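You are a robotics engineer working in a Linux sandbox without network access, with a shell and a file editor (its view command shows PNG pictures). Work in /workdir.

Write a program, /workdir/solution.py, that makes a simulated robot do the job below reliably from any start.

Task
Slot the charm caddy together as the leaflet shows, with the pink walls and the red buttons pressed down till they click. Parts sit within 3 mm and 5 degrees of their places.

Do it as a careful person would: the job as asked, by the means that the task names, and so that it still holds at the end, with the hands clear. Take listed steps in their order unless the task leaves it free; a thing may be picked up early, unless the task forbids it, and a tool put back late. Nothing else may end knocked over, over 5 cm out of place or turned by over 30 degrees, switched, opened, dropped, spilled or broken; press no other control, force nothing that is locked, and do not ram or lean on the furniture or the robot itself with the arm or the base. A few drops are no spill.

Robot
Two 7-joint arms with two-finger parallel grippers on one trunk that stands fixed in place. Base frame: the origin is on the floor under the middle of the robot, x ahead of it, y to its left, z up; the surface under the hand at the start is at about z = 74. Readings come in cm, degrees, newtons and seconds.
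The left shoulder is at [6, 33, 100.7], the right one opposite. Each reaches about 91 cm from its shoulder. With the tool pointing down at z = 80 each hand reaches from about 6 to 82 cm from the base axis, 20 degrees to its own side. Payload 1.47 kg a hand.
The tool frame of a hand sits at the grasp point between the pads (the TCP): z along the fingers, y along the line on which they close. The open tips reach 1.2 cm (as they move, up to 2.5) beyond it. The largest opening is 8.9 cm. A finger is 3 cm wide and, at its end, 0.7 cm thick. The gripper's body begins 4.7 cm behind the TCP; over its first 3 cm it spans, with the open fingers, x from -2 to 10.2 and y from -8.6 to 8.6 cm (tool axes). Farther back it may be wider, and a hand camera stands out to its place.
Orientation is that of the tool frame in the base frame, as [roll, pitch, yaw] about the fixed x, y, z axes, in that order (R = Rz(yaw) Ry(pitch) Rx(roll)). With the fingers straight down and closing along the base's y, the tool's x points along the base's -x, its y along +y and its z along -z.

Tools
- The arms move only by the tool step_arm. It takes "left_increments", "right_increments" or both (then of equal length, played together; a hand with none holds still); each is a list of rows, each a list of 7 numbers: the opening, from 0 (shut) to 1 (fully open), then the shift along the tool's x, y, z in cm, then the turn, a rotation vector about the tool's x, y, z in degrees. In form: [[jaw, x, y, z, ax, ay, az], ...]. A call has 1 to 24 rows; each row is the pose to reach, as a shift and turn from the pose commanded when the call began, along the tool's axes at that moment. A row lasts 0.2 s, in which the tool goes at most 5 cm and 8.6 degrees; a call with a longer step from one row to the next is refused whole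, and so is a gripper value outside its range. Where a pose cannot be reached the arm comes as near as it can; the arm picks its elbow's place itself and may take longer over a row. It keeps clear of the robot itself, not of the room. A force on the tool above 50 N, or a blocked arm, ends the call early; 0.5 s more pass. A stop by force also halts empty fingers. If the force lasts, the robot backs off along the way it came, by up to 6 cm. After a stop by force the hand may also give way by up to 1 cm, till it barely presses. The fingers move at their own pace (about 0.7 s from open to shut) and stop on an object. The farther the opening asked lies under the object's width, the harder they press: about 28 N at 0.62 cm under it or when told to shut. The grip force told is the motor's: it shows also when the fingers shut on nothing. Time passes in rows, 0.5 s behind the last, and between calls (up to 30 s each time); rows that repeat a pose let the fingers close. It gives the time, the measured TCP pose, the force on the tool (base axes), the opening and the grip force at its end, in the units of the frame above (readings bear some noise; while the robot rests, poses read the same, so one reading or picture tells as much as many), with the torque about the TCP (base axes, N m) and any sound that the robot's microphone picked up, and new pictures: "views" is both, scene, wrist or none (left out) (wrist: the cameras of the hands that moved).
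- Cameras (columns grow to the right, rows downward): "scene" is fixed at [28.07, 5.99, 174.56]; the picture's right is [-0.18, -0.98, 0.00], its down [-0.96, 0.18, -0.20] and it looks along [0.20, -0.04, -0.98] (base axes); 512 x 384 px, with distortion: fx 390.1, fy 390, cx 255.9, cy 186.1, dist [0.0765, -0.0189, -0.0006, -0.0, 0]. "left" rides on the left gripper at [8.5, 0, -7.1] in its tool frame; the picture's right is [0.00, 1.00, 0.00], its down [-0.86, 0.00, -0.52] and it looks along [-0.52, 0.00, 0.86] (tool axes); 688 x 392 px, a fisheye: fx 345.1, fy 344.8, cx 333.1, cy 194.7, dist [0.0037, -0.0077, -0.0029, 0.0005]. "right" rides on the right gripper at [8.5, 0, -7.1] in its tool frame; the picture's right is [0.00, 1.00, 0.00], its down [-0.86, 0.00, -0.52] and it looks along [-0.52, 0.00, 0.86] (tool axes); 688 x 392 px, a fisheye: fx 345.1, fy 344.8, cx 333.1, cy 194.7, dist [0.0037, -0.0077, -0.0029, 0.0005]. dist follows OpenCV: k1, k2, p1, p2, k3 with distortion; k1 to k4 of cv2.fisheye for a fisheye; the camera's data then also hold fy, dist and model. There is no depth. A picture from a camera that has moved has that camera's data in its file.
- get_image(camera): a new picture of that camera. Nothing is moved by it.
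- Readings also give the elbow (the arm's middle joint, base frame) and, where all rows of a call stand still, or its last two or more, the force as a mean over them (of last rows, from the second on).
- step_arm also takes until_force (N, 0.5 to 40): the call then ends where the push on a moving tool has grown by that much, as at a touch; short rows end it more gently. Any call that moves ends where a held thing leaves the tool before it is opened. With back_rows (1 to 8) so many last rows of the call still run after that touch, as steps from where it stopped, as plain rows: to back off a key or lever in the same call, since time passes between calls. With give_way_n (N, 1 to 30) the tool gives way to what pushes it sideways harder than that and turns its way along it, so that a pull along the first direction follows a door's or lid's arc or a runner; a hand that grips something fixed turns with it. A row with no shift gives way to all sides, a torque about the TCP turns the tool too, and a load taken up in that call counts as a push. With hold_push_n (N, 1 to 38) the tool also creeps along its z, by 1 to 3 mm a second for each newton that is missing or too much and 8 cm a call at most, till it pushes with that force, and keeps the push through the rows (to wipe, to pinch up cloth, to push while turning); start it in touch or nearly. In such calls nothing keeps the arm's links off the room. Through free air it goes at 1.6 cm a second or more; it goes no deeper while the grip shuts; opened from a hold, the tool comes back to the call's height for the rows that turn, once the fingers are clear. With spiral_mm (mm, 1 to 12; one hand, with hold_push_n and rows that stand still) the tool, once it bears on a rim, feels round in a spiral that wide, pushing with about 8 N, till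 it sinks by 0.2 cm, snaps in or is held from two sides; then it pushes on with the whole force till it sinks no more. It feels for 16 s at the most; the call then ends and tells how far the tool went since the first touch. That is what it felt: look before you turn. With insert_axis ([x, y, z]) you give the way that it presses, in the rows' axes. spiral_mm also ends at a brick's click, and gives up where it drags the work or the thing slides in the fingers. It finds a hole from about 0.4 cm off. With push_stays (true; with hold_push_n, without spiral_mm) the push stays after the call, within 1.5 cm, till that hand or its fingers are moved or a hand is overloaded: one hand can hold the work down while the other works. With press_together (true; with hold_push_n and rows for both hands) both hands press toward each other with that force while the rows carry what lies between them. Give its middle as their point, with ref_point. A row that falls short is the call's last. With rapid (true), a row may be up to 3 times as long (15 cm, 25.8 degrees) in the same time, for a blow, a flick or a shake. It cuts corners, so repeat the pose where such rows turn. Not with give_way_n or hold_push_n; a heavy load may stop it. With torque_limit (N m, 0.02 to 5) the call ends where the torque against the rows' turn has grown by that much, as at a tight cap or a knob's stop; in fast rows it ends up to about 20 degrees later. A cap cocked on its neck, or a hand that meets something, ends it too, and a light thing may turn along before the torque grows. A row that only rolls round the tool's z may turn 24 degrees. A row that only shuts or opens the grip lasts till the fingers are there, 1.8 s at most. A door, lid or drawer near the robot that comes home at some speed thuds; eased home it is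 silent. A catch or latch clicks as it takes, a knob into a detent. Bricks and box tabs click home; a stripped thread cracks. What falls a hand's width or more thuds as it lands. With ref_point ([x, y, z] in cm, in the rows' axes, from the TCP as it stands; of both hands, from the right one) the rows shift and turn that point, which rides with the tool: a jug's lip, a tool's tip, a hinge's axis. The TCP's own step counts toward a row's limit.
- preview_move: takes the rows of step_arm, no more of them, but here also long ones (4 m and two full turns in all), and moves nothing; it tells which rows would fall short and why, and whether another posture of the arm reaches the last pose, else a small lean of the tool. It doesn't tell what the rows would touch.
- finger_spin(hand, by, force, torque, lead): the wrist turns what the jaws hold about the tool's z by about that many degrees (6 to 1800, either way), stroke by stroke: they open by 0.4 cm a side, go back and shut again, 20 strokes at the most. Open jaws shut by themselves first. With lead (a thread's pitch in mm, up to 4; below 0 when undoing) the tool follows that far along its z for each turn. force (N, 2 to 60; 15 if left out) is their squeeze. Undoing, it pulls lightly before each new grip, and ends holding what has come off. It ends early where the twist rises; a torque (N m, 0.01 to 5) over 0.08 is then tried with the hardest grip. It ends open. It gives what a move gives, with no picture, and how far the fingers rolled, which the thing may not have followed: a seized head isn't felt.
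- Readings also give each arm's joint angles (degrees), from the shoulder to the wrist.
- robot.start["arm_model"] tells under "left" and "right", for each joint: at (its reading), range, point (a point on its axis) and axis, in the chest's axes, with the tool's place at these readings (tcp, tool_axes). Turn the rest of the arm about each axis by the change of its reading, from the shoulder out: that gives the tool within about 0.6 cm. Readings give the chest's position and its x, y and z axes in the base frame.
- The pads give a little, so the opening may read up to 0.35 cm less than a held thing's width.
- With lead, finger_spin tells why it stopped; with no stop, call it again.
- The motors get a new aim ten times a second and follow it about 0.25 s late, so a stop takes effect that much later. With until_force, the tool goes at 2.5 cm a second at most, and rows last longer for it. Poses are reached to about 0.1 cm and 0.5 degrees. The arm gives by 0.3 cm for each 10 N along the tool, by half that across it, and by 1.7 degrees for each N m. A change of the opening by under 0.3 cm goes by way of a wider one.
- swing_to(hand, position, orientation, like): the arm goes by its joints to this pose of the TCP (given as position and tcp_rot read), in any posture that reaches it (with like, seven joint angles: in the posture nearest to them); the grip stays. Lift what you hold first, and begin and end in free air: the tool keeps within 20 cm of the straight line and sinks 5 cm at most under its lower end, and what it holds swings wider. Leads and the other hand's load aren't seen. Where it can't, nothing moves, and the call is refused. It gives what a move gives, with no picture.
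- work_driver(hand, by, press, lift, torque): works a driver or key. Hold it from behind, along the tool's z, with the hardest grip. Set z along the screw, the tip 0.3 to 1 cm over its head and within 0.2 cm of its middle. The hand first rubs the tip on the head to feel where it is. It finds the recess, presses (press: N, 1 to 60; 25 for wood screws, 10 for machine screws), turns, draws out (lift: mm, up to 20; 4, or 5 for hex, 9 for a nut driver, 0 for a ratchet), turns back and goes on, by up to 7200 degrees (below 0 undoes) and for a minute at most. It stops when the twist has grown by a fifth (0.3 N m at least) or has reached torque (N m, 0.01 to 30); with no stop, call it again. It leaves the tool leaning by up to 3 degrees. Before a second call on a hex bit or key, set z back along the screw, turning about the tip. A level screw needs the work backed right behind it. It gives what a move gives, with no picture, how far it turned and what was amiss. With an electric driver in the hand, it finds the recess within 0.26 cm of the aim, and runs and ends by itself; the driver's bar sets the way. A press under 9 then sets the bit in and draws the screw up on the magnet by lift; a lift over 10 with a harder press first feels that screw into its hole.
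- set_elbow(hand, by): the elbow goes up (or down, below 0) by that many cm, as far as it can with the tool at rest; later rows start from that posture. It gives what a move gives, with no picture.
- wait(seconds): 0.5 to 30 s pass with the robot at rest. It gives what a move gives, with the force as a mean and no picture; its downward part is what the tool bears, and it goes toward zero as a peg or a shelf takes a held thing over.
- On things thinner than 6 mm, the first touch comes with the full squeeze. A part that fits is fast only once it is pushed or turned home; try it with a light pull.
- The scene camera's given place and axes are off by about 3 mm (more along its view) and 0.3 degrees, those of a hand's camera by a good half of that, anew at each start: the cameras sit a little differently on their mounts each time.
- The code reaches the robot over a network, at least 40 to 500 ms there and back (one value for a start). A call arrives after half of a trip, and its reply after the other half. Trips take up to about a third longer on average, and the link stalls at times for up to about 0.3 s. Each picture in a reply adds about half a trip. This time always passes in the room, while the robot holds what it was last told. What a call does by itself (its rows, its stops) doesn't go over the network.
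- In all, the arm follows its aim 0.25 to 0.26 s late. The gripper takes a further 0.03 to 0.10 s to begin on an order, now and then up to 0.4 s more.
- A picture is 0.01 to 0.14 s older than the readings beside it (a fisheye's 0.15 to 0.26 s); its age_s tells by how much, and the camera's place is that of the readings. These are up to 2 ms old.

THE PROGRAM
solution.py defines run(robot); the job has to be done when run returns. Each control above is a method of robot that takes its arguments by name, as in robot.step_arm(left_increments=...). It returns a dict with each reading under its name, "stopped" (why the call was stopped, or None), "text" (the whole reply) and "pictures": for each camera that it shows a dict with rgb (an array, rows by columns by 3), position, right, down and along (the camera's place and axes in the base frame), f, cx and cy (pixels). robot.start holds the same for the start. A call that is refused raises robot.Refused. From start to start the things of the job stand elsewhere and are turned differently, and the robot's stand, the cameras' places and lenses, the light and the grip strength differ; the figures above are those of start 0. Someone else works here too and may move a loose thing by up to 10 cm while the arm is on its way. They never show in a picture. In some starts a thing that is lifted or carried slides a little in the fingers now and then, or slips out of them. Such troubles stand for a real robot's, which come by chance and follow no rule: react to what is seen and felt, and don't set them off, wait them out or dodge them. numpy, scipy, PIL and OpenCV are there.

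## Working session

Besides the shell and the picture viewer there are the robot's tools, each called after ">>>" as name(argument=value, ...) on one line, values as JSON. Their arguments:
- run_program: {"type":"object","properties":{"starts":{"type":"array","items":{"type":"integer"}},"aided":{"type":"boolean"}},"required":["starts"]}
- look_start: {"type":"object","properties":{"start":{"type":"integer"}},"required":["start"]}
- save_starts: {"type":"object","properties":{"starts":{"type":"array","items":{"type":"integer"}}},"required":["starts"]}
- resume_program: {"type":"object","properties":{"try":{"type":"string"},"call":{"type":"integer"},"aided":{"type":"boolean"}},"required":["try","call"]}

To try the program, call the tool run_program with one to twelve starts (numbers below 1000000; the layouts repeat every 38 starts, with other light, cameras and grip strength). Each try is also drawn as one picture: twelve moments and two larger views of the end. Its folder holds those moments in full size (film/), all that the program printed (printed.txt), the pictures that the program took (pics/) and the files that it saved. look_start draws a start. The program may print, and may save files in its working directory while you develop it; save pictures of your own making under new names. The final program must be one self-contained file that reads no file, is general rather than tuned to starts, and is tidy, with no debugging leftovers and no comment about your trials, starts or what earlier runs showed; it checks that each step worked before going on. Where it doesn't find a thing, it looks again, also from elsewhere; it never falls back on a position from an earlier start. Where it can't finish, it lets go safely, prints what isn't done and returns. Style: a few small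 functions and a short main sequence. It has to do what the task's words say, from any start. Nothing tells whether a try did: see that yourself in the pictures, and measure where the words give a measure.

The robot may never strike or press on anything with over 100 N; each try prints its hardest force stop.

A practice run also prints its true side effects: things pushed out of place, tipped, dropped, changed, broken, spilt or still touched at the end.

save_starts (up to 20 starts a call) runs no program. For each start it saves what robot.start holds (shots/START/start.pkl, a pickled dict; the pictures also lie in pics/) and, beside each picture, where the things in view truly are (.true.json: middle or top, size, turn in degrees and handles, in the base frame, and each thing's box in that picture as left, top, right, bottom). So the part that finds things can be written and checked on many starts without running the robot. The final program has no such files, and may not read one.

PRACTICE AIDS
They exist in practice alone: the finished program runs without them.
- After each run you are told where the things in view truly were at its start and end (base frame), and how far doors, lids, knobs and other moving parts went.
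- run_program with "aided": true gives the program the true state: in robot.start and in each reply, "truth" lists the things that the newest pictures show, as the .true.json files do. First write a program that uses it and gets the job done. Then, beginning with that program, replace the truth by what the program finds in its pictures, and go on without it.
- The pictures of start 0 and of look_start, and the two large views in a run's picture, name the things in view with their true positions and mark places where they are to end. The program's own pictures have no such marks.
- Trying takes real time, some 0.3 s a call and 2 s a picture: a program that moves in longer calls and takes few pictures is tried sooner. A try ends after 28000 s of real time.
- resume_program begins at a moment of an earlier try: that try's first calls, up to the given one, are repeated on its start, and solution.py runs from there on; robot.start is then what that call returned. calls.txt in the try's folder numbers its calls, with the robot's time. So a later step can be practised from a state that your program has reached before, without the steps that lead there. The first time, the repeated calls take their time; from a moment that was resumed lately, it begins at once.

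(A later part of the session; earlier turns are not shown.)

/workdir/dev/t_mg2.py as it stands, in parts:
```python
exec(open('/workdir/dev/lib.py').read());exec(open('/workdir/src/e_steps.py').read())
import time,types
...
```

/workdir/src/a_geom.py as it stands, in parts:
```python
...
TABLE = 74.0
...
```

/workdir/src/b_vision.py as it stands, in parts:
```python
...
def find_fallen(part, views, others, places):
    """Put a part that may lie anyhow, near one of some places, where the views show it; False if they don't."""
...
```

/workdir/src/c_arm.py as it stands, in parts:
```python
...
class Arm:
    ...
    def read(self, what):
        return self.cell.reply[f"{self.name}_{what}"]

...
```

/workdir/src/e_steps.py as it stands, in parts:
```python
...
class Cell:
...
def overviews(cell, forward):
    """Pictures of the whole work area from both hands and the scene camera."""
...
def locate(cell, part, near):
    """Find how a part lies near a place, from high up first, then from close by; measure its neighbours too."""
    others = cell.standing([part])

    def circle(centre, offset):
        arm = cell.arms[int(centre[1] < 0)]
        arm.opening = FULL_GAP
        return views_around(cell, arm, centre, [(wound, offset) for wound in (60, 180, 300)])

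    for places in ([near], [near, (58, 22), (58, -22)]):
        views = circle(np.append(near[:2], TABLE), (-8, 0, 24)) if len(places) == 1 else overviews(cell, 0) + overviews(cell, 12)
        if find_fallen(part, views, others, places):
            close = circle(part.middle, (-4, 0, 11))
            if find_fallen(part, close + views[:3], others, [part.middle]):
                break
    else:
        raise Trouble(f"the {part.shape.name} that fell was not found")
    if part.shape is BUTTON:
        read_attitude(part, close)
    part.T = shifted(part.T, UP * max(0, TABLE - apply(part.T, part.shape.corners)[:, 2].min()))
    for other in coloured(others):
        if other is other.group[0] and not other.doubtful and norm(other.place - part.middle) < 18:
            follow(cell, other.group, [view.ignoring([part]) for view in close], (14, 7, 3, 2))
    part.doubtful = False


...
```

```bash
cd /workdir && cat src/c_arm.py src/d_plan.py; cat dev/x_all.py; cat dev/inject.py; cat dev/debug.py
```

```text
# ---------------------------------------------------------------- the arms

DOWN = np.diag([-1.0, 1.0, -1.0, 1.0])
FULL_GAP = 8.9
FAR_REACH = 63.6
CAMERA = (8.5, 0, -7.1)
CREEP = 0.12


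def tool(place, yaw=0.0, lean=0.0):
    """A tool pose with the fingers down; a negative lean turns them away from the camera's side."""
    return pose(place, yaw, lean) @ DOWN


def lean_of(T):
    return np.degrees(np.arcsin(T[2, 0]))


def raised(T, by):
    """A tool pose drawn back, as nearly upward as a part between the fingers allows."""
    return shifted(T, by * unit(UP - T[2, 1] * T[:3, 1]))


def tip_length(gap):
    return 2.5 - 1.3 * (gap / FULL_GAP) ** 3


@lru_cache(None)
def hand_points(gap, shut_to=FULL_GAP):
    """Points on the underside of the fingers as they shut, the linkage, the body and the camera (tool frame)."""
    wide, tip, shut_to = 0.37 * (gap - 1.4), tip_length(gap), min(gap, shut_to)
    # Each strip lists rows of (half width in x, y, z).
    strips = [[(1.5, shut_to / 2 + 0.2, tip_length(shut_to)), (1.5, gap / 2 + 0.75, tip), (1.5, gap / 2 + 1.3, 1.0),
               (1.5, gap / 2 + 1.4, -1.2), (1.4, 3.3 + wide, -2.8), (0.8, 4.0 + wide, -3.1), (0.8, 5.8 + wide, -4.0)],
              [(2.3, 0.3, -4.4), (2.3, 3.5, -4.4), (2.3, 4.6, -4.7), (3.0, 5.2, -6.0), (3.2, 0.3, -6.0)],
              [(4.0, 0.3, -7.7), (3.8, 2.5, -7.7), (4.2, 2.5, -9.4), (4.5, 0.3, -9.4), (4.6, 1.0, -11.5)]]
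    rows = [row for strip in strips for a, b in zip(strip, strip[1:])
            for row in np.linspace(a, b, int(norm(np.subtract(b, a)[1:]) / 0.55) + 2)]
    points = [(x, side * y, z) for half, y, z in rows for side in (-1, 1)
              for x in np.linspace(-half, half, int(half / 0.35) + 2)]
    camera = [(5.0, -9.5), (7.6, -7.2), (8.5, -6.6), (9.3, -6.0), (10.3, -7.2), (11.2, -8.5)]
    bracket = [(-4.7, -8.1), (-5.4, -8.1), (-6.0, -8.1)]
    return np.unique(points + [(x, y, z) for x, z in camera + bracket for y in np.linspace(-1.8, 1.8, 6)], axis=0)


class Arm:
    def __init__(self, cell, name):
        self.cell, self.name = cell, name
        self.side = 1 if name == "left" else -1
        self.shoulder = np.array(cell.reply["chest position"]) + cell.robot.start["arm_model"][name]["point"][0]
        self.opening, self.mount = FULL_GAP, None
        self.held, self.grip, self.width = None, None, None

    def read(self, what):
        return self.cell.reply[f"{self.name}_{what}"]

    @property
    def T(self):
        roll, pitch, yaw = self.read("tcp_rot")
        return pose(self.read("position"), yaw, pitch, roll)

    def stretch(self, T):
        """The distance from the shoulder to the wrist with the tool at T (or at each of several poses)."""
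        axis = T[..., :3, 2]
        back = self.shoulder - T[..., :3, 3] + 24.7 * axis
        along = np.sum(back * axis, -1)
        return np.hypot(along, np.sqrt(np.maximum(0, norm(back) ** 2 - along ** 2)) - 7.6)

    def footprint(self, T):
        """Points along the arm as seen from above, with the tool at T."""
        wrist = T[:2, 3] - 24.7 * T[:2, 2]
        return np.vstack([np.linspace(self.shoulder[:2], wrist, 12), T[:2, 3]])

    def bearing(self, place):
        return np.degrees(np.arctan2(place[1] - self.shoulder[1], place[0] - self.shoulder[0]))

    def wrist_turn(self, T):
        """How far the last joint is wound: its range runs from about 5 to 355."""
        return (self.side * (yaw_of(T) - self.bearing(T[:3, 3] - 24.7 * T[:3, 2]))) % 360

    def wrist_bend(self, T):
        """Roughly how far the wrist is bent down; on its way through 0 the forearm may spin over."""
        wrist = T[:3, 3] - 24.7 * T[:3, 2] - self.shoulder
        outward = np.degrees(np.arctan2(T[:2, 2] @ unit(wrist[:2]), -T[2, 2]))
        return 0.72 * norm(wrist[:2]) + 1.66 * wrist[2] - outward - 3

    @property
    def spun_over(self):
        return abs(self.read("joint angles")[4]) > 110

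    def within_reach(self, T):
        """T, drawn toward the shoulder if it lies too far out."""
        for _ in range(6):
            inward = unit((self.shoulder - T[:3, 3] + 24.7 * T[:3, 2]) * [1, 1, 0])
            T = shifted(T, inward * max(0, self.stretch(T) - FAR_REACH))
        return T

    def play(self, poses, **options):
        """One call that takes the tool through the poses; returns why it was stopped, if it was."""
        now = inv(self.T)
        rows = np.array([[self.opening / FULL_GAP, *(now @ T)[:3, 3], *turn_of(now @ T)] for T in poses])
        self.cell.call("step_arm", **{f"{self.name}_increments": rows.tolist()}, views="none", **options)
        return self.cell.reply["stopped"]

    def check_hold(self):
        if self.held and self.read("finger_gap") < self.width - 0.4:
            part, self.held = self.held, None
            part.T = self.T @ self.grip
            raise Dropped(self, part)

    def line(self, goal, step):
        """Poses from here to goal, turning the way that the last joint allows."""
        start = self.T
        wound = self.wrist_turn(start)
        wound += 360 * round((self.read("joint angles")[6] + 180 - wound) / 360)
        expected = self.side * (self.wrist_turn(goal) - wound)
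        turn = yaw_of(goal) - yaw_of(start)
        turn = (turn + 180) % 360 - 180
        if norm(goal[:3, 3] - start[:3, 3]) > 12 or abs(turn) > 15:
            turn += 360 * round((expected - turn) / 360)
        leans = [turn_of(pose(yaw=-yaw_of(T)) @ T @ DOWN) for T in (start, goal)]
        count = max(norm(goal[:3, 3] - start[:3, 3]) / step, abs(turn) / 7.5) + norm(leans[1] - leans[0]) / 7.5
        poses = []
        for s in np.linspace(0, 1, int(count) + 2)[1:]:
            lean = twist(np.append(np.zeros(3), (1 - s) * leans[0] + s * leans[1]))
            T = pose((1 - s) * start[:3, 3] + s * goal[:3, 3], yaw_of(start) + s * turn) @ lean @ DOWN
            poses.append(self.within_reach(T))
        return poses

    def move(self, goal, step=2.5, **options):
        """Go to goal in a straight line; False if the hand met something or fell short."""
        for _ in range(8):
            poses = self.line(goal, step)
            poses += poses[-1:] * 2
            stopped = self.play(poses[:24], **options)
            if stopped and "left the tool" not in stopped:
                return False
            if not stopped and len(poses) <= 24:
                break
        miss = inv(poses[-1]) @ self.T
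        return norm(miss[:3, 3]) < 2.5 and norm(turn_of(miss)) < 10

    def raise_elbow(self):
        """Bring the elbow back up if it has wandered to one side."""
        out = unit((self.T[:3, 3] - 24.7 * self.T[:3, 2] - self.shoulder) * [1, 1, 0])
        if abs(np.cross(out, UP) @ (self.read("elbow") - self.shoulder)) > 13:
            self.cell.call("set_elbow", hand=self.name, by=20)

    def load(self):
        """The weight that the tool bears."""
        self.cell.call("wait", seconds=1.5)
        return -self.read("mean force")[2]

    def shift(self, by, step=1.5, **options):
        return self.move(shifted(self.T, by), step, **options)

    def draw_back(self, by, step=1.5):
        return self.move(raised(self.T, by), step)

    def set_opening(self, gap):
        self.opening = gap
        self.play([self.T] * 2)

    def look(self):
        return View(self.cell.picture(self.name), self.mount)


# ---------------------------------------------------------------- planning

Kind = namedtuple("Kind", "seats entry width clicks")
KINDS = {
    LONG_WALL: Kind([pose((0, y, 0.1)) for y in (-4, 4)], 0.9, 0.6, True),
    DIVIDER: Kind([pose((0, 0, 1), 90)], 5.0, 0.6, False),
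    END_WALL: Kind([pose((x, 0, 1), 90) for x in (-7.2, 7.2)], 5.0, 0.6, False),
    BAR: Kind([pose((0, 0, 11.4))], 1.8, 2.6, False),
    BUTTON: Kind([pose((x, 0, 12.4)) for x in (-7.2, 7.2)], 0.8, 2.1, True),
}
# For each wall: how high the fingertips are, from a full grip to the shallowest, and how far along it they may be.
WALL_GRIPS = {LONG_WALL: ((2.9, 2.9, 4.8, 5.3), (0, 3.5, 6.5)),
              DIVIDER: ((3.6, 3.6, 4.1, 4.4), (0, 0.7, 2, 3.5)),
              END_WALL: ((7.5, 7.5, 9.0, 10.8), (0,))}
LEANS = (0, -10, 10, -20, 20, -27, 27, -34, 34, -41, 41)
STEEPEST = (48, -40)
HOPELESS = 25

# T is the tool's pose in the part's frame; the fingers shut from opening to width, and may go deeper than T.
Grasp = namedtuple("Grasp", "cost T opening width deeper", defaults=[0.0])
Plan = namedtuple("Plan", "cost arm grasp goal")


def sine(degrees):
    return abs(np.sin(np.radians(degrees)))


def tips_at(point, yaw, lean, gap, sideways=0.0):
    """The tool pose whose fingertips' edge passes through a point."""
    T = tool(point, yaw, lean)
    return shifted(T, -T[:3, :3] @ [sideways, 0, tip_length(gap)])


@lru_cache(None)
def grasps(shape):
    """The ways to grip a part so that it can go straight to its seat."""
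    width, found = KINDS[shape].width, []
    for yaw, lean in product(range(0, 360, 20 if shape is BUTTON else 180), LEANS):
        cost = (lean / 30) ** 2 + 0.3 * (lean < -10)
        if shape.standing:
            heights, offsets = WALL_GRIPS[shape]
            for along, (height, opening, extra) in product(
                    {*offsets, *np.negative(offsets)}, zip(heights, (2.6, 2.0, 1.5, 1.5), (0, 0.5, 8, 14))):
                T = tips_at((along, 0, height), yaw, lean, width)
                found.append(Grasp(cost + extra + 0.5 * abs(along - 1.5 * T[0, 2]), T, opening, width))
        elif abs(lean) <= 27:
            sideways = -0.6 * np.sign(lean)
            for along, (room_left, extra) in product((0, -2, 2, -3.5, 3.5) if shape is BAR else (0,), ((1.8, 0), (0.9, 4))):
                T = tips_at((along, 0, 0.15 + 0.7 * sine(lean)), yaw, lean, width, sideways)
                found.append(Grasp(4 * cost + extra + 0.3 * abs(sideways) + 0.15 * along ** 2, T, width + room_left, width))
    return found


def edge_grasps(wall):
    """The ways to pinch a lying wall from above, across two opposite edges or its peg."""
    shape = wall.shape
    if shape is END_WALL:
        spans = [((-0.3, 0, 12.15), (0.3, 0, 12.15))]
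    else:
        offsets = (0, 6.6, -6.6, 8.3, -8.3) if shape is LONG_WALL else (0, 3.2, -3.2, 5.2, -5.2)
        spans = [((x, 0, shape.height - 5), (x, 0, shape.height)) for x in offsets]
    for span, turn, lean, (room_left, extra) in product(spans, (90, 270), LEANS[:9], ((2.0, 0), (0.9, 4))):
        a, b = apply(wall.T, span)
        if abs(wall.T[2, 1]) > 0.6 and (shape is not END_WALL or abs(lean) <= 10):
            width = round(norm((b - a)[:2]) + shape.thickness * abs(unit(b - a)[2]), 1)
            point = np.append((a + b)[:2] / 2, min(a[2], b[2]) - 0.2 + 1.3 * sine(lean))
            T = tips_at(point, np.degrees(np.arctan2(*(b - a)[1::-1])) + turn, lean, width)
            x = abs(span[0][0])
            cost = 8 + extra + (lean / 15) ** 2 + (x == 0) + 4 * (x > shape.extent[0] - 1)
            yield Grasp(cost, inv(wall.T) @ T, width + room_left, width, 0.7)


def corner_grasps(shape):
    """The ways to take a wall from the other hand."""
    for side, yaw, lean in product((-1, 0, 1), (0, 180), (0, -20, 20, -45, 45)):
        T = tips_at((side * (shape.extent[0] - 2), 0, 3.3), yaw, lean, shape.thickness)
        palm = apply(T, [(x, 0, -3.5) for x in range(-3, 4)])
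        if T[0, 2] * side <= 0 and all(depth_in(shape.rings[0][:, ::2], point[::2]) < -0.5 for point in palm):
            yield Grasp(abs(side) + (lean / 30) ** 2 + (lean < 0), T, 3.0, shape.thickness)


def tipping_grasps(button):
    """Grips of a tipped button at one of the steepest leans; changing to the other turns it toward upright."""
    axis = button.T[:3, 2]
    on_side = abs(axis[2]) < 0.5
    point = button.middle - UP * (0.35 if on_side else 0.1)
    heading = np.degrees(np.arctan2(axis[1], axis[0]))
    for yaw, lean in zip((heading, heading + 180), STEEPEST) if on_side else product(range(0, 360, 20), STEEPEST):
        yield Grasp(0, inv(button.T) @ tips_at(point, yaw, lean, 2.1, -0.6 * np.sign(lean)), 4.0, 2.1)


def touches(part, points, yaws, leans, gap):
    """The ways to set the fingertips on one of some points (base frame) of a part."""
    for point, yaw, lean in product(points, yaws, leans):
        T = tips_at(point + UP * 1.3 * sine(lean), yaw_of(part.T) + yaw, lean, gap)
        yield Grasp((lean / 30) ** 2 + 0.1 * norm((point - part.middle)[:2]), inv(part.T) @ T, gap, gap)


def reach_cost(arm, T, lift):
    """0 for a comfortable pose, over 20 for one out of reach."""
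    turn, tilt = arm.wrist_turn(T), np.degrees(np.arccos(np.clip(-T[2, 2], -1, 1)))
    return (5 * max(0, arm.stretch(T) - 62) ** 2 + 0.3 * max(0, arm.stretch(shifted(T, UP * lift)) - 63) ** 2
            + (max(0, 25 + 25 * abs(T[2, 1]) - min(turn, 360 - turn)) / 5) ** 2
            + min(8, (max(0, 10 - arm.wrist_bend(T)) / 8) ** 2) + (max(0, tilt - 46) / 4) ** 2)


def pose_cost(cell, arm, T, hand, relief, lift=8):
    """The cost of reaching a pose and of coming near the parts, the table and what stands behind the kit."""
    cost = reach_cost(arm, T, lift)
    if cost < 200:
        points = apply(T, hand)
        free = relief.clearance(points)
        behind = np.min(cell.back + 0.55 * (points[:, 2] - TABLE) - points[:, 0])
        cost += 25 * max(0, 0.8 - free) ** 2 + 0.3 * max(0, 2.5 - free) + min(6.0, 0.5 * max(0, 1 - behind) ** 2)
        cost += 40 * max(0, TABLE - 0.3 - np.min(points[:, 2] - 1.3 * (hand[:, 2] < -2)))
    return cost


def choose(cell, part, options, goals, without=()):
    """The best plan for taking a part to one of some goals, were some others not there."""
    relief = Relief(cell.standing([*without, part] if part.shape.colour else part.group))
    best = Plan(np.inf, None, None, None)
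    for grasp, arm in product(sorted(options, key=lambda grasp: grasp.cost), cell.arms):
        T = part.T @ grasp.T
        cost = grasp.cost + 0.02 * max(0, 5 - arm.side * T[1, 3])
        if cost < best.cost:
            cost += sum(12 for other, failed in part.failures if other is arm and norm(turn_of(inv(failed) @ T)) < 25)
            cost += pose_cost(cell, arm, T, hand_points(grasp.opening, grasp.width), relief, 13 if part.shape is DIVIDER else 8)
        for goal in goals:
            if cost < best.cost:
                total = cost + 0.002 * abs(arm.wrist_turn(goal @ grasp.T) - arm.wrist_turn(T))
                if goal is not part.T:
                    total += pose_cost(cell, arm, goal @ grasp.T, hand_points(max(grasp.opening, 2.4)), relief)
                best = Plan(total, arm, grasp, goal) if total < best.cost else best
    return best


def plan_pick(cell, part, without=()):
    """The best way to take a part: to its seat, or, with no goal, to set it right first."""
    shape, floor = part.shape, cell.floor.T
    seat = max(open_seats(cell, shape), key=lambda seat: (floor @ seat)[0, 3])
    goals = [floor @ seat @ pose(yaw=yaw) for yaw in range(0, 360, 30 if shape is BUTTON else 180)]
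    direct = choose(cell, part, grasps(shape), goals, without)
< truncated lines 313-322 >
...t[0])]
    if near and plan_pick(cell, part, near).cost < HOPELESS:
        for other in sorted(near, key=lambda other: (plan_pick(cell, part, [other]).cost, norm(other.middle - part.middle))):
            plan = choose(cell, other, grasps(other.shape), [other.T])
            if plan.cost < HOPELESS:
                return other, plan
    return None


def plan_drag(cell, part):
    """The best way to draw a part with the fingertips to where it has more room."""
    relief, body = Relief(cell.standing([part])), apply(part.T, part.shape.points)
    core, ways = body + 0.25 * (part.middle - body) + UP * 0.2, []
    for heading in range(0, 360, 10):
        for way in np.outer(range(1, 15), pose(yaw=heading)[:3, 0]):
            if relief.clearance(core + way) < 0:
                break
            if norm(way) > 2.5 and depth_in(cell.bench, part.middle + way) > min(2, depth_in(cell.bench, part.middle)):
                cramped = np.mean(relief.heights(body + way) > TABLE)
                ways.append((10 * cramped + 0.1 * norm((part.middle + way)[:2] - (54, 0)) + 0.05 * norm(way), tuple(way)))
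    spots = part.middle + np.outer((0, -0.3, 0.3, -0.6, 0.6), part.shape.extent[0] * part.T[:3, 0])
    spots[:, 2] = Relief([part]).heights(spots)[:, 2]
    options = touches(part, spots, range(0, 360, 45), LEANS, 0.0)
    return choose(cell, part, options, [shifted(part.T, way) for _, way in sorted(ways)[:3]])


def lookout(cell, arm, place, tried):
    """A new pose from which an arm's camera sees the floor and the face of a part at place, clear of the other arm."""
    relief, hiding = Relief(cell.standing()), Relief(cell.standing(cell.floor.group))
    busy = cell.other(arm).footprint(cell.other(arm).T)

    def cost(T):
        facing = abs(unit(T[:2, 2]) @ place[:2, 1])
        apart = norm(arm.footprint(T)[:, None] - busy).min()
        sight = np.linspace(apply(T, CAMERA), cell.floor.place, 30)
        hidden = np.mean(np.any(hiding.heights(sight) > sight[:, 2:] + 1, 0))
        return (pose_cost(cell, arm, T, hand_points(FULL_GAP), relief, 0) + 12 * (1 - facing) ** 2 + 2 * hidden
                + 0.3 * max(0, 23 - apart) ** 2 + sum(6 for old in tried if norm((old - T)[:3, 3]) < 10))

    return min((tool(apply(pose((*place[:2, 3], 98), yaw), (-25, 0, 0)), yaw, -27) for yaw in range(0, 360, 10)), key=cost)


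def meeting(cell, giver):
    """How the other hand takes a wall over: the wall's pose, and that hand's grasp."""
    taker, giving = cell.other(giver), inv(giver.grip)
    hand = KDTree(apply(giving, hand_points(round(giver.width, 1))))
    options = []
    for grasp in corner_grasps(giver.held.shape):
        taking = grasp.T
        cost = grasp.cost + 3 * max(0, 3.5 - hand.query(apply(taking, hand_points(grasp.opening)))[0].min()) ** 2
        across, up = unit(taking[:3, 2] - giving[:3, 2]), -unit(taking[:3, 2] + giving[:3, 2])
        between = pose(taking[:3, 3])
        between[:3, :3] = np.transpose([np.cross(across, up), across, up])
        for yaw in range(-40, 41, 10):
            T = pose((52, 0, 100), 90 + 90 * taker.side + yaw) @ inv(between)
            options.append((cost + (yaw / 30) ** 2 + reach_cost(giver, T @ giving, 0) + reach_cost(taker, T @ taking, 0), T, grasp))
    return min(options, key=lambda option: option[0])[1:]


def free_place(cell, arm, attitude):
    """Where the held part can be set down in an attitude, with room around it."""
    shape, obstacles, relief = arm.held.shape, cell.obstacles(), Relief(cell.standing())
    rest = shifted(attitude, -apply(attitude, shape.middle))
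    rest[2, 3] += TABLE - apply(rest, shape.corners)[:, 2].min()
    spots = np.array([pose((*spot, 0), yaw) for spot in product(range(38, 72, 2), range(-24, 32, 2))
                      if depth_in(cell.bench, spot) > 0.3 * shape.extent[0] for yaw in range(0, 360, 30)])
    tools, tall = spots @ rest @ inv(arm.grip), np.vstack([obstacles[obstacles[:, 2] > TABLE + 5], (0, 0, 0)])
    costs = 0.3 * np.maximum(0, 5 - room(spots, shape, obstacles)) ** 2 + 0.1 * np.maximum(0, 8 - room(spots, shape, tall)) ** 2
    costs += 0.05 * norm(spots[:, :2, 3] - (52, 0)) + [reach_cost(arm, T, 6) for T in tools]
    hand = hand_points(round(arm.width + 2, 1))
    return spots[min(np.argsort(costs)[:200], key=lambda i: costs[i] + pose_cost(cell, arm, tools[i], hand, relief))] @ rest


def open_seats(cell, shape):
    """The seats (in the floor's frame) that no part fills yet."""
    filled = [part.place for part in cell.floor.group if part.shape is shape]
    return [seat for seat in KINDS[shape].seats
            if all(norm(apply(cell.floor.T, seat[:3, 3]) - place) > 2 for place in filled)]


def floor_cost(cell, floors):
    """For each floor pose, how much leaning and stretching the hands need to fill its seats."""
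    left, right = cell.arms
    cost = 0
    for shape, arms in ((LONG_WALL, [left]), (END_WALL, [right]), (BAR, cell.arms)):
        options = [grasp for grasp in grasps(shape) if abs(yaw_of(grasp.T)) < 90 and grasp.cost < 3.5]
        for seat in KINDS[shape].seats:
            cost += np.min([grasp.cost + np.maximum(0, arm.stretch(floors @ shifted(seat, UP * 6) @ grasp.T) - 61) ** 2
                            for grasp in options for arm in arms], 0)
    return cost


def room(poses, shape, obstacles):
    """For each level pose of a shape, the distance from its rim to the nearest obstacle."""
    points = np.unique(np.round(obstacles[:, :2] * 2) / 2, axis=0)
    beyond = [np.maximum(np.abs(poses[:, :2, i] @ points.T - np.sum(poses[:, :2, i] * poses[:, :2, 3], 1)[:, None]) - half, 0)
              for i, half in enumerate(shape.extent)]
    return np.hypot(*beyond).min(1)


def floor_goal(cell):
    """The best place that the floor can slide to."""
    floor = cell.floor
    obstacles = cell.obstacles(floor.group)
    steps = np.array([(0, 0, 0)] + [(x - floor.place[0], y - floor.place[1], turn) for x, y, turn in product(
        np.arange(54, 76, 1.5), np.arange(-12, 18, 1.5), range(-75, 76, 15))])

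    def slid(steps):
        floors = np.tile(floor.T, (len(steps), 1, 1))
        floors[:, :3, :3] = Rotation.from_euler("z", steps[:, 2:], degrees=True).as_matrix() @ floor.T[:3, :3]
        floors[:, :2, 3] += steps[:, :2]
        return floors

    margin = min(1.2, 0.8 * room(floor.T[None], FLOOR, obstacles)[0])
    for share in np.linspace(1, 0.1, 10):
        steps = steps[room(slid(steps * share), FLOOR, obstacles) >= margin]
    floors = slid(steps)
    tall = obstacles[obstacles[:, 2] > TABLE + 7.5]
    cost = floor_cost(cell, floors) + 1.0 * np.any(steps, 1) + 0.01 * norm(steps[:, :2]) + 0.003 * np.abs(steps[:, 2])
    cost += 0.1 * np.maximum(0, 3 - room(floors, FLOOR, obstacles)) ** 2 + 0.03 * np.maximum(0, 7 - room(floors, FLOOR, tall)) ** 2
    for shape, needed in ((BAR, 8.0), (BUTTON, 4.0)):
        for part in cell.loose(shape):
            cost += 0.2 * np.maximum(0, needed - room(floors, FLOOR, part.place[None])) ** 2
    return floors[cost.argmin()]

SEED = 1
def _plan(part):
    seen = INJ.setdefault('seen', [])
    if part.shape in seen or part.shape not in WHICH: return None
    seen.append(part.shape)
    return INJ['rng'].uniform(7, 30)
INJ['plan'] = _plan
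WHICH = [LONG_WALL, DIVIDER, END_WALL, BAR, BUTTON]


# ---- test rig: let go of the held part on purpose after some path length
import random
INJ = dict(at=None, gone=0.0, rng=None, plan=lambda part: None)
_close0 = close_on
def close_on(arm, part, *a):
    r = _close0(arm, part, *a)
    if r:
        if INJ['rng'] is None: INJ['rng'] = random.Random(int(1000 * arm.cell.robot.start['left_position'][0]) + SEED)
        part.count = getattr(part, 'count', 0) + 1
        INJ['at'], INJ['gone'] = INJ['plan'](part), 0.0
        P('inject at', INJ['at'])
    return r
_call1 = Cell.call
def _c1(self, control, **a):
    hit = None
    for arm in self.arms:
        rows = a.get(arm.name + '_increments')
        if rows and arm.held and INJ['at'] is not None:
            last = np.zeros(3)
            for k, row in enumerate(rows):
                INJ['gone'] += norm(np.array(row[1:4]) - last); last = np.array(row[1:4])
                if INJ['gone'] > INJ['at']:
                    for r in rows[max(0, k - 1):]: r[0] = (arm.read('finger_gap') + 0.7) / FULL_GAP
                    rows[:] = (rows[:k + 2] + [rows[min(k + 1, len(rows) - 1)]] * 2)[:24]
                    INJ['at'], hit = None, arm
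                    break
    _call1(self, control, **a)
    if hit: _call1(self, 'step_arm', **{hit.name + '_increments': [[0.0] * 7] * 2}, views='none')
Cell.call = _c1


# ---- development wrappers
import pickle, time, sys
np.set_printoptions(precision=2, suppress=True, linewidth=200)
SHOTS = []; HEARD = ['']
CELL = []
DEPTH = [0]
NAMES = {'caddy floor': FLOOR, 'long wall': LONG_WALL, 'divider': DIVIDER, 'end wall': END_WALL, 'handle bar': BAR, 'locking button': BUTTON}
TRUTH = [None]
def P(*a): print('%6.1f' % CELL[0].reply['clock'] + '  ' * DEPTH[0], *a, flush=True)
def desc(T): return '%s y%.1f' % (T[:3, 3], yaw_of(T))
def terr(part):
    T = [t for t in (TRUTH[0] or []) if NAMES.get(t['name']) is part.shape]
    if not T: return ''
    c = apply(part.T, part.shape.middle)
    t = min(T, key=lambda t: norm(t['centre'] - c))
    d = part.T[:3, :3].T @ (c - t['centre'])
    dy = (yaw_of(part.T) - t['yaw'] - (90 if part.shape in (DIVIDER, END_WALL) else 0) + 90) % 180 - 90
    return 'ERR[%s %s %.1f tilt%s]' % (part.shape.name, d, 0 if part.shape is BUTTON else dy, t['tilt'])
def _wrap(name, after=None):
    f = globals()[name]
    def g(*a, **k):
        P('>', name, *[x.name if isinstance(x, (Arm, Shape)) else x.shape.name if isinstance(x, Part) else '' for x in a]); DEPTH[0] += 1
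        try: r = f(*a, **k)
        finally: DEPTH[0] -= 1
        if after: P('<', name, after(r, *a))
        return r
    globals()[name] = g
def _post(name, after):
    f = globals()[name]
    def g(*a, **k):
        r = f(*a, **k); m = after(r, *a)
        if m is not None: P(name, m)
        return r
    globals()[name] = g
_init = Cell.__init__
def _i(self, robot): CELL.append(self); _init(self, robot)
Cell.__init__ = _i
def _pic(self, camera):
    self.call('get_image', camera=camera); r = self.reply; p = r['pictures'][camera]
    TRUTH[0] = r.get('truth')
    SHOTS.append(dict(tag='', cam=camera, pic=p, truth=r.get('truth'), clock=self.reply['clock'],
        parts=[(q.shape.name, q.T.copy(), q.above) for q in self.parts], placed=[self.parts.index(q) for q in self.floor.group],
        arms=[dict(T=a.T, mount=a.mount, held=a.held and self.parts.index(a.held), grip=a.grip, gap=a.read('finger_gap')) for a in self.arms], racks=[q.T for q in self.parts if not q.shape.colour]))
    P('pic', len(SHOTS) - 1, camera, herr(self))
    return p
def herr(c): return ''.join(' held ' + terr(p) for p in c.carried())
Cell.picture = _pic
def tr(c):
    TRUTH[0] = c.reply.get('truth'); return herr(c)
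_play = Arm.play
def _p(self, poses, **o):
    try: _play(self, poses, **o)
    except Dropped: P('DROPPED', self.T[:3, 3], self.cell.reply['stopped'], self.cell.reply.get('heard')); raise
    r = self.cell.reply; miss = inv(poses[-1]) @ self.T
    e, ea = norm(miss[:3, 3]), norm(turn_of(miss))
    flag = ('STOP(%s)' % r['stopped'][:90].split(': ', 1)[-1][:40] if r['stopped'] else 'SHORT' if e > 0.5 or ea > 1.5 else '')
    P('.', self.name[0], len(poses), self.T[:3, 3], 'y%.0f' % yaw_of(self.T), 'e%.2f/%.1f' % (e, ea), 'F', self.read('force'), 'g%.2f' % self.read('finger_gap'), 'J', np.round(self.read('joint angles')).astype(int), o or '', flag, HEARD[0], tr(self.cell))
    return r['stopped']
Arm.play = _p
_wrap('survey', lambda r, c, g: [(p.shape.name, desc(p.T), terr(p)) for p in c.parts])
_wrap('calibrate', lambda r, c, a: (a.mount[:3, 3], turn_of(a.mount), terr(c.floor)))
for n in ('slide', 'refind', 'install', 'bring_rack', 'return_rack', 'bring_floor'): _wrap(n)
_wrap('take_aim', lambda r, c, a, p, *x: str(r) + terr(p))
_post('click_home', lambda r, c: '%s clicks %d' % (r, c.clicks))
_wrap('press', lambda r, *a: r[1])
_wrap('confirm', lambda r, *a: r)
_post('travel', lambda r, *a: None if r else 'STUCK')
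_post('match', lambda r, p, *a: str(r) if sys._getframe(2).f_code.co_name == 'confirm' else None)
_post('grip', lambda r, *a: str(r))
_wrap('set_down'); _wrap('set_right'); _wrap('make_room', lambda r, *a: r); _wrap('hand_over', lambda r, *a: r)
_wrap('locate', lambda r, c, p, *a: '%s up %s above %s %s' % (p.middle, p.T[:3, 2], p.above, terr(p)))
_post('find_fallen', lambda r, p, *a: '%s %s tilt %.0f %s' % (r, p.middle, np.degrees(np.arccos(p.T[2, 2])), terr(p)))
_post('hollowness', lambda r, *a: str(r))
_post('free_place', lambda r, c, a, *x: desc(r) + ' tool ' + desc(r @ inv(a.grip)) + ' room %.1f' % room(pose(r[:3, 3], yaw_of(r))[None], a.held.shape, c.obstacles())[0])
_post('meeting', lambda r, c, g: 'giver %s taker %s lean %.0f' % (desc(r[0] @ inv(g.grip)), desc(r[0] @ r[1].T), lean_of(r[1].T)))
_post('lower', lambda r, *a: '%.2f' % r)
_post('lookout', lambda r, c, a, p, *x: desc(r) + ' facing %.2f apart %.0f' % (abs(unit(r[:2, 2]) @ p[:2, 1]), norm(a.footprint(r)[:, None] - c.other(a).footprint(c.other(a).T)).min()))
_mg = measure_grip
def measure_grip(cell, arm, *v):
    g = arm.grip; _mg(cell, arm, *v); d = inv(g) @ arm.grip
    P('measure_grip', 'SLID %s %s' % (d[:3, 3], turn_of(d)) if norm(d - np.eye(4), None) > 1e-6 else 'same', herr(cell), terr(cell.floor))
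_call = Cell.call
def _c(self, control, **a):
    self.reply = {**self.reply, 'heard': None}
    try: _call(self, control, **a)
    finally: HEARD[0] = self.reply.get('heard') or ''
    if HEARD[0] and control != 'step_arm': P('. heard', control, HEARD[0])
    if control in ('set_elbow', 'swing_to'): P(control, a['hand'], self.reply[a['hand'] + '_joint angles'], self.reply['stopped'])
    if control == 'wait': P(control, self.reply.get('left_mean force'), self.reply.get('right_mean force'))
    if control == 'get_image' and not SHOTS: P(sorted(self.robot.get_image(camera='scene')))
Cell.call = _c
_wrap('insert', lambda r, *a: r)
_post('choose', lambda r, c, p, *a: 'none' if r.arm is None else '%s %s cost %.1f lean %.0f open %.1f at %s in part %s goal %s' % (p.shape.name, r.arm.name, r.cost, lean_of(p.T @ r.grasp.T), r.grasp.opening, desc(p.T @ r.grasp.T), r.grasp.T[:3, 3], desc(r.goal @ r.grasp.T)))
_post('floor_goal', lambda r, c: desc(c.floor.T) + ' -> ' + desc(r) + ' cost %s' % floor_cost(c, np.array([c.floor.T, r])))
_post('fit_mount', lambda r, *a: 'agree %.2f' % r[1])
_post('sighting', lambda r, c, a, g, *x: ('match %.2f ' % match(g, r, c.standing(g) + c.carried()) if r else 'NONE ') + desc(g[0].T) + ' ' + ' '.join(terr(p) for p in g[:2]))
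_run = run
def run(robot):
    t = time.process_time()
    try: _run(robot)
    finally:
        pickle.dump(SHOTS, open('shots.pkl', 'wb')); print('cpu %.0f s, pictures %d' % (time.process_time() - t, len(SHOTS)))
```

```bash
cd /workdir && rm -rf src_v7 && cp -r src src_v7 && python3 - <<'E'
p='src/e_steps.py'
s=open(p).read()
old='''    for places in ([near], [near, (58, 22), (58, -22)]):
        views = circle(np.append(near[:2], TABLE), (-8, 0, 24)) if len(places) == 1 else overviews(cell, 0) + overviews(cell, 12)
        if find_fallen(part, views, others, places):
'''
new='''    for elsewhere in ([], [(58, 22), (58, -22)]):
        if elsewhere:
            views = overviews(cell, 0) + overviews(cell, 12)
        else:
            views = circle(np.append(near[:2], TABLE), (-8, 0, 24))
        if find_fallen(part, views, others, [near, *elsewhere]):
'''
assert old in s
open(p,'w').write(s.replace(old,new))
E
awk 'length>120 {print FILENAME": "FNR": "length}' src/*.py; cat bx.sh; ./bx.sh dev/inject.py dev/x_all.py; cat dev/rec.sh dev/sum.sh
```

```text
src/a_geom.py: 222: 122
src/b_vision.py: 139: 121
src/b_vision.py: 147: 122
src/b_vision.py: 180: 121
src/b_vision.py: 289: 123
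src/b_vision.py: 343: 121
src/d_plan.py: 50: 124
src/d_plan.py: 52: 124
src/d_plan.py: 130: 128
src/d_plan.py: 157: 125
src/d_plan.py: 174: 122
src/d_plan.py: 194: 123
src/d_plan.py: 210: 132
src/d_plan.py: 222: 128
src/d_plan.py: 225: 124
src/d_plan.py: 250: 126
src/d_plan.py: 274: 131
src/e_steps.py: 543: 121
#!/bin/sh
# bx.sh extra files : development build with test rigs
cd /workdir; ./build.sh; cat src/[a-z]_*.py dev/debug.py "$@" /tmp/tail.py > solution.py; python3 -m py_compile solution.py
#!/bin/sh
for r in "$@"; do echo "== $r"; grep -E "DROPPED|STUCK|swing_to|< locate|< confirm False|Not finished|> refind|grip False|take_aim False|Error|> set_right|make_room|< hand_over|> set_down|< insert (None|[1-9])|< press" $r/log.txt | sed 's/J \[[^]]*\]//; s/  */ /g; s/stopped in.*//; s/above.*ERR\[/E[/; s/ERR\[.*False//' | cut -c1-110; done
#!/bin/sh
for r in "$@"; do echo "== $r: $(grep -E '< insert' $r/log.txt | awk '{printf "%.2f ", $NF}') snaps $(grep -c " snap" $r/log.txt) seen $(grep -E "^ *[0-9.]+ +match " $r/log.txt | awk '{printf "%.2f ", $NF}')"; grep -E "DROPPED|STUCK|swing_to|> locate|< confirm False|SLID|Not finished|NONE|> refind|put_back|< press|grip False|take_aim False|Trouble|e[1-9][0-9.]*/.*SHORT" $r/log.txt | sed 's/J \[[^]]*\]//; s/  */ /g; s/ERR\[floor.*//' | cut -c1-150; done
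```

>>> run_program(starts=[13,14,15,3,22,32], aided=true)

```text
start 13: the program ran to its end; ended at 1437 s after 543 calls; force stops 0; side effects: none; picture: runs/024_start13/film.png
truly, at the start (base frame, cm): caddy floor middle [59.0, 7.0, 74.5], turned -90.0 degrees; divider middle [65.4, -14.9, 77.7], turned -80.0 degrees; end wall middle [66.2, -19.8, 81.3], turned -80.0 degrees; end wall middle [64.5, -10.0, 81.3], turned -80.0 degrees; handle bar middle [42.6, 2.0, 74.5], turned 118.0 degrees; long wall middle [58.3, 31.1, 78.1], turned -91.0 degrees; long wall middle [63.3, 31.1, 78.1], turned -91.0 degrees; locking button middle [48.3, -23.0, 74.7], turned 176.0 degrees; locking button middle [72.0, 9.2, 74.7], turned -109.0 degrees; flower head middle [53.1, -57.7, 74.6], turned -59.0 degrees; slotted block middle [60.8, 31.1, 75.5], turned -91.0 degrees; flower head middle [53.2, -49.0, 74.6], turned 3.0 degrees; flower head middle [62.2, -57.3, 74.6], turned 34.0 degrees; address label middle [57.3, 50.5, 81.5], turned -90.0 degrees; flower head middle [62.0, -49.2, 74.6], turned -90.0 degrees; leaf collar middle [71.0, -65.0, 74.7], turned -78.0 degrees
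truly, at the end (base frame, cm): caddy floor middle [59.0, 6.6, 74.5], turned -90.0 degrees; divider middle [59.0, 6.6, 77.5], turned 90.0 degrees; end wall middle [59.0, -0.5, 81.1], turned -90.0 degrees; end wall middle [59.1, 13.9, 81.1], turned -90.0 degrees; handle bar middle [59.0, 6.6, 86.0], turned 90.0 degrees; long wall middle [63.0, 6.6, 77.1], turned -90.0 degrees; long wall middle [55.0, 6.6, 77.1], turned -90.0 degrees; locking button middle [59.0, -0.6, 87.2], turned -155.0 degrees; locking button middle [59.1, 13.9, 87.2], turned 19.0 degrees; address label middle [57.3, 50.5, 81.5], turned -90.0 degrees; flower head middle [53.2, -49.0, 74.6], turned 3.0 degrees; flower head middle [53.1, -57.7, 74.6], turned -59.0 degrees; label feeder middle [61.1, 50.5, 77.7], turned -90.0 degrees; slotted block middle [60.8, 31.1, 75.5], turned -91.0 degrees; flower head middle [62.2, -40.6, 74.6], turned -28.0 degrees; flower head middle [62.0, -49.2, 74.6], turned -90.0 degrees
solution.py:1682: RuntimeWarning: invalid value encountered in arccos
  _post('find_fallen', lambda r, p, *a: '%s %s tilt %.0f %s' % (r, p.middle, np.degrees(np.arccos(p.T[2, 2])), terr(p)))
cpu 316 s, pictures 143

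start 14: the program ran to its end; ended at 1673 s after 632 calls; force stops 0; side effects: none; picture: runs/024_start14/film.png
truly, at the start (base frame, cm): caddy floor middle [62.4, -0.4, 74.5], turned -98.0 degrees; divider middle [63.7, -24.8, 77.7], turned -82.0 degrees; end wall middle [64.4, -29.7, 81.3], turned -82.0 degrees; end wall middle [62.9, -19.8, 81.3], turned -82.0 degrees; handle bar middle [45.0, 3.9, 74.5], turned -142.0 degrees; long wall middle [64.2, 21.1, 78.1], turned -113.0 degrees; long wall middle [68.8, 19.2, 78.1], turned -113.0 degrees; locking button middle [38.5, -12.2, 74.7], turned -71.0 degrees; locking button middle [43.3, -10.2, 74.7], turned -32.0 degrees; slotted block middle [66.5, 20.2, 75.5], turned -113.0 degrees; address label middle [57.3, 40.5, 81.5], turned -90.0 degrees; slotted block middle [63.7, -24.8, 75.5], turned 8.0 degrees; label feeder middle [61.1, 40.5, 77.7], turned -90.0 degrees
truly, at the end (base frame, cm): caddy floor middle [62.4, -0.6, 74.5], turned -99.0 degrees; divider middle [62.3, -0.6, 77.5], turned -99.0 degrees; end wall middle [61.2, -7.6, 81.1], turned -99.0 degrees; end wall middle [63.5, 6.5, 81.1], turned -99.0 degrees; handle bar middle [62.3, -0.5, 86.0], turned -99.0 degrees; long wall middle [58.4, 0.1, 77.1], turned -99.0 degrees; long wall middle [66.3, -1.2, 77.1], turned 81.0 degrees; locking button middle [61.2, -7.6, 87.2], turned -104.0 degrees; locking button middle [63.5, 6.5, 87.2], turned -87.0 degrees; address label middle [57.3, 40.5, 81.5], turned -90.0 degrees; label feeder middle [61.1, 40.5, 77.7], turned -90.0 degrees; blue tape gun middle [54.9, 55.4, 76.9], turned 10.0 degrees; flower head middle [53.2, -58.9, 74.6], turned 3.0 degrees; flower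 head middle [62.2, -50.5, 74.6], turned -28.0 degrees; flower head middle [53.2, -67.6, 74.6], turned -59.0 degrees; brown carton right bottom flap middle [45.2, 73.5, 74.4], turned to -0.0 degrees (shut 90.0, open 0.0)
truly, parts that move: brown carton right bottom flap turns from 90 (shut) to 0 (open) degrees: -0 at the start, -0 to -0 on the way, -0 at the end
cpu 379 s, pictures 169

start 15: the program ran to its end; ended at 1314 s after 509 calls; force stops 0; side effects: none; picture: runs/024_start15/film.png
truly, at the start (base frame, cm): caddy floor middle [63.5, 8.1, 74.5], turned 120.0 degrees; divider middle [69.1, -12.4, 77.7], turned -100.0 degrees; end wall middle [68.2, -17.3, 81.3], turned -100.0 degrees; end wall middle [70.0, -7.5, 81.3], turned -100.0 degrees; handle bar middle [47.6, 33.0, 74.5], turned 114.0 degrees; long wall middle [60.1, 30.7, 78.1], turned -80.0 degrees; long wall middle [65.0, 31.6, 78.1], turned -80.0 degrees; locking button middle [43.6, -3.7, 74.7], turned 117.0 degrees; locking button middle [80.3, -20.3, 74.7], turned 66.0 degrees; slotted block middle [62.5, 31.2, 75.5], turned -80.0 degrees; address label middle [62.3, 50.5, 81.5], turned -90.0 degrees; label feeder middle [66.1, 50.5, 77.7], turned -90.0 degrees; flower head middle [58.1, -57.7, 74.6], turned -59.0 degrees; flower head middle [58.2, -49.0, 74.6], turned 3.0 degrees; flower head middle [67.2, -57.3, 74.6], turned 34.0 degrees; flower head middle [67.0, -49.2, 74.6], turned -90.0 degrees
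truly, at the end (base frame, cm): caddy floor middle [62.6, 9.8, 74.5], turned 114.0 degrees; divider middle [62.6, 9.8, 77.5], turned -66.0 degrees; end wall middle [59.6, 16.4, 81.1], turned -66.0 degrees; end wall middle [65.5, 3.2, 81.1], turned -66.0 degrees; handle bar middle [62.6, 9.8, 86.0], turned 114.0 degrees; long wall middle [66.2, 11.4, 77.1], turned -66.0 degrees; long wall middle [58.9, 8.2, 77.1], turned -66.0 degrees; locking button middle [65.5, 3.2, 87.2], turned 101.0 degrees; locking button middle [59.6, 16.4, 87.2], turned 90.0 degrees; address label middle [62.3, 50.5, 81.5], turned -90.0 degrees; flower head middle [58.2, -49.0, 74.6], turned 3.0 degrees; flower head middle [58.1, -57.7, 74.6], turned -59.0 degrees; slotted block middle [62.4, 31.1, 75.5], turned -80.0 degrees; label feeder middle [66.1, 50.5, 77.7], turned -90.0 degrees
cpu 229 s, pictures 123

start 3: the program ran to its end; ended at 3386 s after 1056 calls; force stops 0; side effects: none; picture: runs/024_start3/film.png
truly, at the start (base frame, cm): caddy floor middle [61.2, 1.8, 74.5], turned 96.0 degrees; divider middle [48.3, -18.6, 77.7], turned -77.0 degrees; end wall middle [49.5, -23.4, 81.3], turned -77.0 degrees; end wall middle [47.2, -13.7, 81.3], turned -77.0 degrees; handle bar middle [42.1, 23.4, 74.5], turned 108.0 degrees; long wall middle [56.5, 29.2, 78.1], turned -124.0 degrees; long wall middle [60.7, 26.4, 78.1], turned -124.0 degrees; locking button middle [49.1, 2.9, 74.7], turned -22.0 degrees; locking button middle [45.3, -5.4, 74.7], turned 34.0 degrees; slotted block middle [48.3, -18.6, 75.5], turned 13.0 degrees; address label middle [57.3, 45.5, 81.5], turned -90.0 degrees; slotted block middle [58.6, 27.8, 75.5], turned -124.0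 degrees; label feeder middle [61.1, 45.5, 77.7], turned -90.0 degrees
truly, at the end (base frame, cm): caddy floor middle [63.8, 2.6, 74.5], turned 88.0 degrees; divider middle [63.8, 2.6, 77.5], turned -93.0 degrees; end wall middle [49.3, -23.5, 81.3], turned -75.0 degrees; end wall middle [52.0, 3.4, 74.3], turned -159.0 degrees; handle bar middle [42.1, 23.4, 74.5], turned 108.0 degrees; long wall middle [67.8, 2.4, 77.1], turned -93.0 degrees; long wall middle [59.8, 2.8, 77.1], turned 88.0 degrees; locking button middle [50.7, 10.2, 74.7], turned -41.0 degrees; locking button middle [43.9, -5.9, 74.7], turned 45.0 degrees; address label middle [57.3, 45.5, 81.5], turned -90.0 degrees; flower head middle [53.2, -54.0, 74.6], turned 3.0 degrees; label feeder middle [61.1, 45.5, 77.7], turned -90.0 degrees; slotted block middle [48.0, -18.7, 75.5], turned 15.0 degrees; flower head middle [53.1, -62.7, 74.6], turned -59.0 degrees; slotted block middle [58.6, 27.7, 75.5], turned -124.0 degrees; blue tape gun middle [54.9, 60.4, 76.9], turned 10.0 degrees
Not finished: the end wall could not be fitted. Still to be fitted: end wall, end wall, handle bar, button, button.
cpu 1095 s, pictures 299

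start 22: the program ran to its end; ended at 738 s after 264 calls; force stops 0; side effects: cd end on the floor; picture: runs/024_start22/film.png
truly, at the start (base frame, cm): caddy floor middle [73.1, 8.9, 74.5], turned -36.0 degrees; divider middle [70.2, -16.5, 77.7], turned -94.0 degrees; end wall middle [69.8, -21.5, 81.3], turned -94.0 degrees; end wall middle [70.6, -11.5, 81.3], turned -94.0 degrees; handle bar middle [50.3, 3.5, 74.5], turned 90.0 degrees; long wall middle [76.2, 31.5, 78.1], turned -99.0 degrees; long wall middle [81.2, 30.8, 78.1], turned -99.0 degrees; locking button middle [56.6, 1.6, 74.7], turned -113.0 degrees; locking button middle [57.8, -16.3, 74.7], turned 169.0 degrees; slotted block middle [70.2, -16.5, 75.5], turned -4.0 degrees
truly, at the end (base frame, cm): caddy floor middle [64.7, 7.3, 74.5], turned -49.0 degrees; divider middle [70.1, -18.6, 77.3], turned -95.0 degrees; end wall middle [43.7, -24.0, 0.3], turned -125.0 degrees; end wall middle [70.6, -11.4, 81.3], turned -95.0 degrees; handle bar middle [50.3, 3.5, 74.5], turned 90.0 degrees; long wall middle [67.7, 9.9, 77.1], turned 131.0 degrees; long wall middle [61.7, 4.7, 77.1], turned -49.0 degrees; locking button middle [56.6, 1.6, 74.7], turned -113.0 degrees; locking button middle [57.8, -16.3, 74.7], turned 169.0 degrees; address label middle [67.3, 50.5, 81.5], turned -90.0 degrees; flower head middle [63.2, -48.9, 74.6], turned 3.0 degrees; flower head middle [63.2, -57.6, 74.6], turned -59.0 degrees
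Not finished: the end wall that fell was not found. Still to be fitted: divider, end wall, end wall, handle bar, button, button.
cpu 180 s, pictures 71

start 32: the program ran to its end; ended at 1526 s after 593 calls; force stops 0; side effects: none; picture: runs/024_start32/film.png
truly, at the start (base frame, cm): caddy floor middle [52.4, 0.9, 74.5], turned -98.0 degrees; divider middle [52.8, -18.9, 77.7], turned -91.0 degrees; end wall middle [52.7, -23.9, 81.3], turned -91.0 degrees; end wall middle [52.9, -13.9, 81.3], turned -91.0 degrees; handle bar middle [42.0, 25.4, 74.5], turned 133.0 degrees; long wall middle [54.7, 24.3, 78.1], turned -76.0 degrees; long wall middle [59.5, 25.5, 78.1], turned -76.0 degrees; locking button middle [64.6, -26.5, 74.7], turned -104.0 degrees; locking button middle [76.4, -21.1, 74.7], turned 75.0 degrees; slotted block middle [52.8, -18.9, 75.5], turned -1.0 degrees; slotted block middle [57.1, 24.9, 75.5], turned -76.0 degrees
truly, at the end (base frame, cm): caddy floor middle [52.7, 0.4, 74.5], turned -99.0 degrees; divider middle [52.7, 0.4, 77.5], turned -99.0 degrees; end wall middle [53.9, 7.5, 81.1], turned -99.0 degrees; end wall middle [51.6, -6.8, 81.1], turned -99.0 degrees; handle bar middle [52.7, 0.4, 86.0], turned 81.0 degrees; long wall middle [48.8, 1.0, 77.1], turned -99.0 degrees; long wall middle [56.7, -0.3, 77.1], turned -99.0 degrees; locking button middle [53.9, 7.5, 87.2], turned -24.0 degrees; locking button middle [51.6, -6.8, 87.2], turned 95.0 degrees; address label middle [57.3, 45.5, 81.5], turned -90.0 degrees; flower head middle [53.2, -53.9, 74.6], turned 3.0 degrees; label feeder middle [61.1, 45.5, 77.7], turned -90.0 degrees; flower head middle [53.2, -62.6, 74.6], turned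 -59.0 degrees; blue tape gun middle [54.9, 60.4, 76.9], turned 10.0 degrees; slotted block middle [52.8, -20.0, 75.5], turned 1.0 degrees; flower head middle [62.2, -45.5, 74.6], turned -28.0 degrees
cpu 371 s, pictures 160
```

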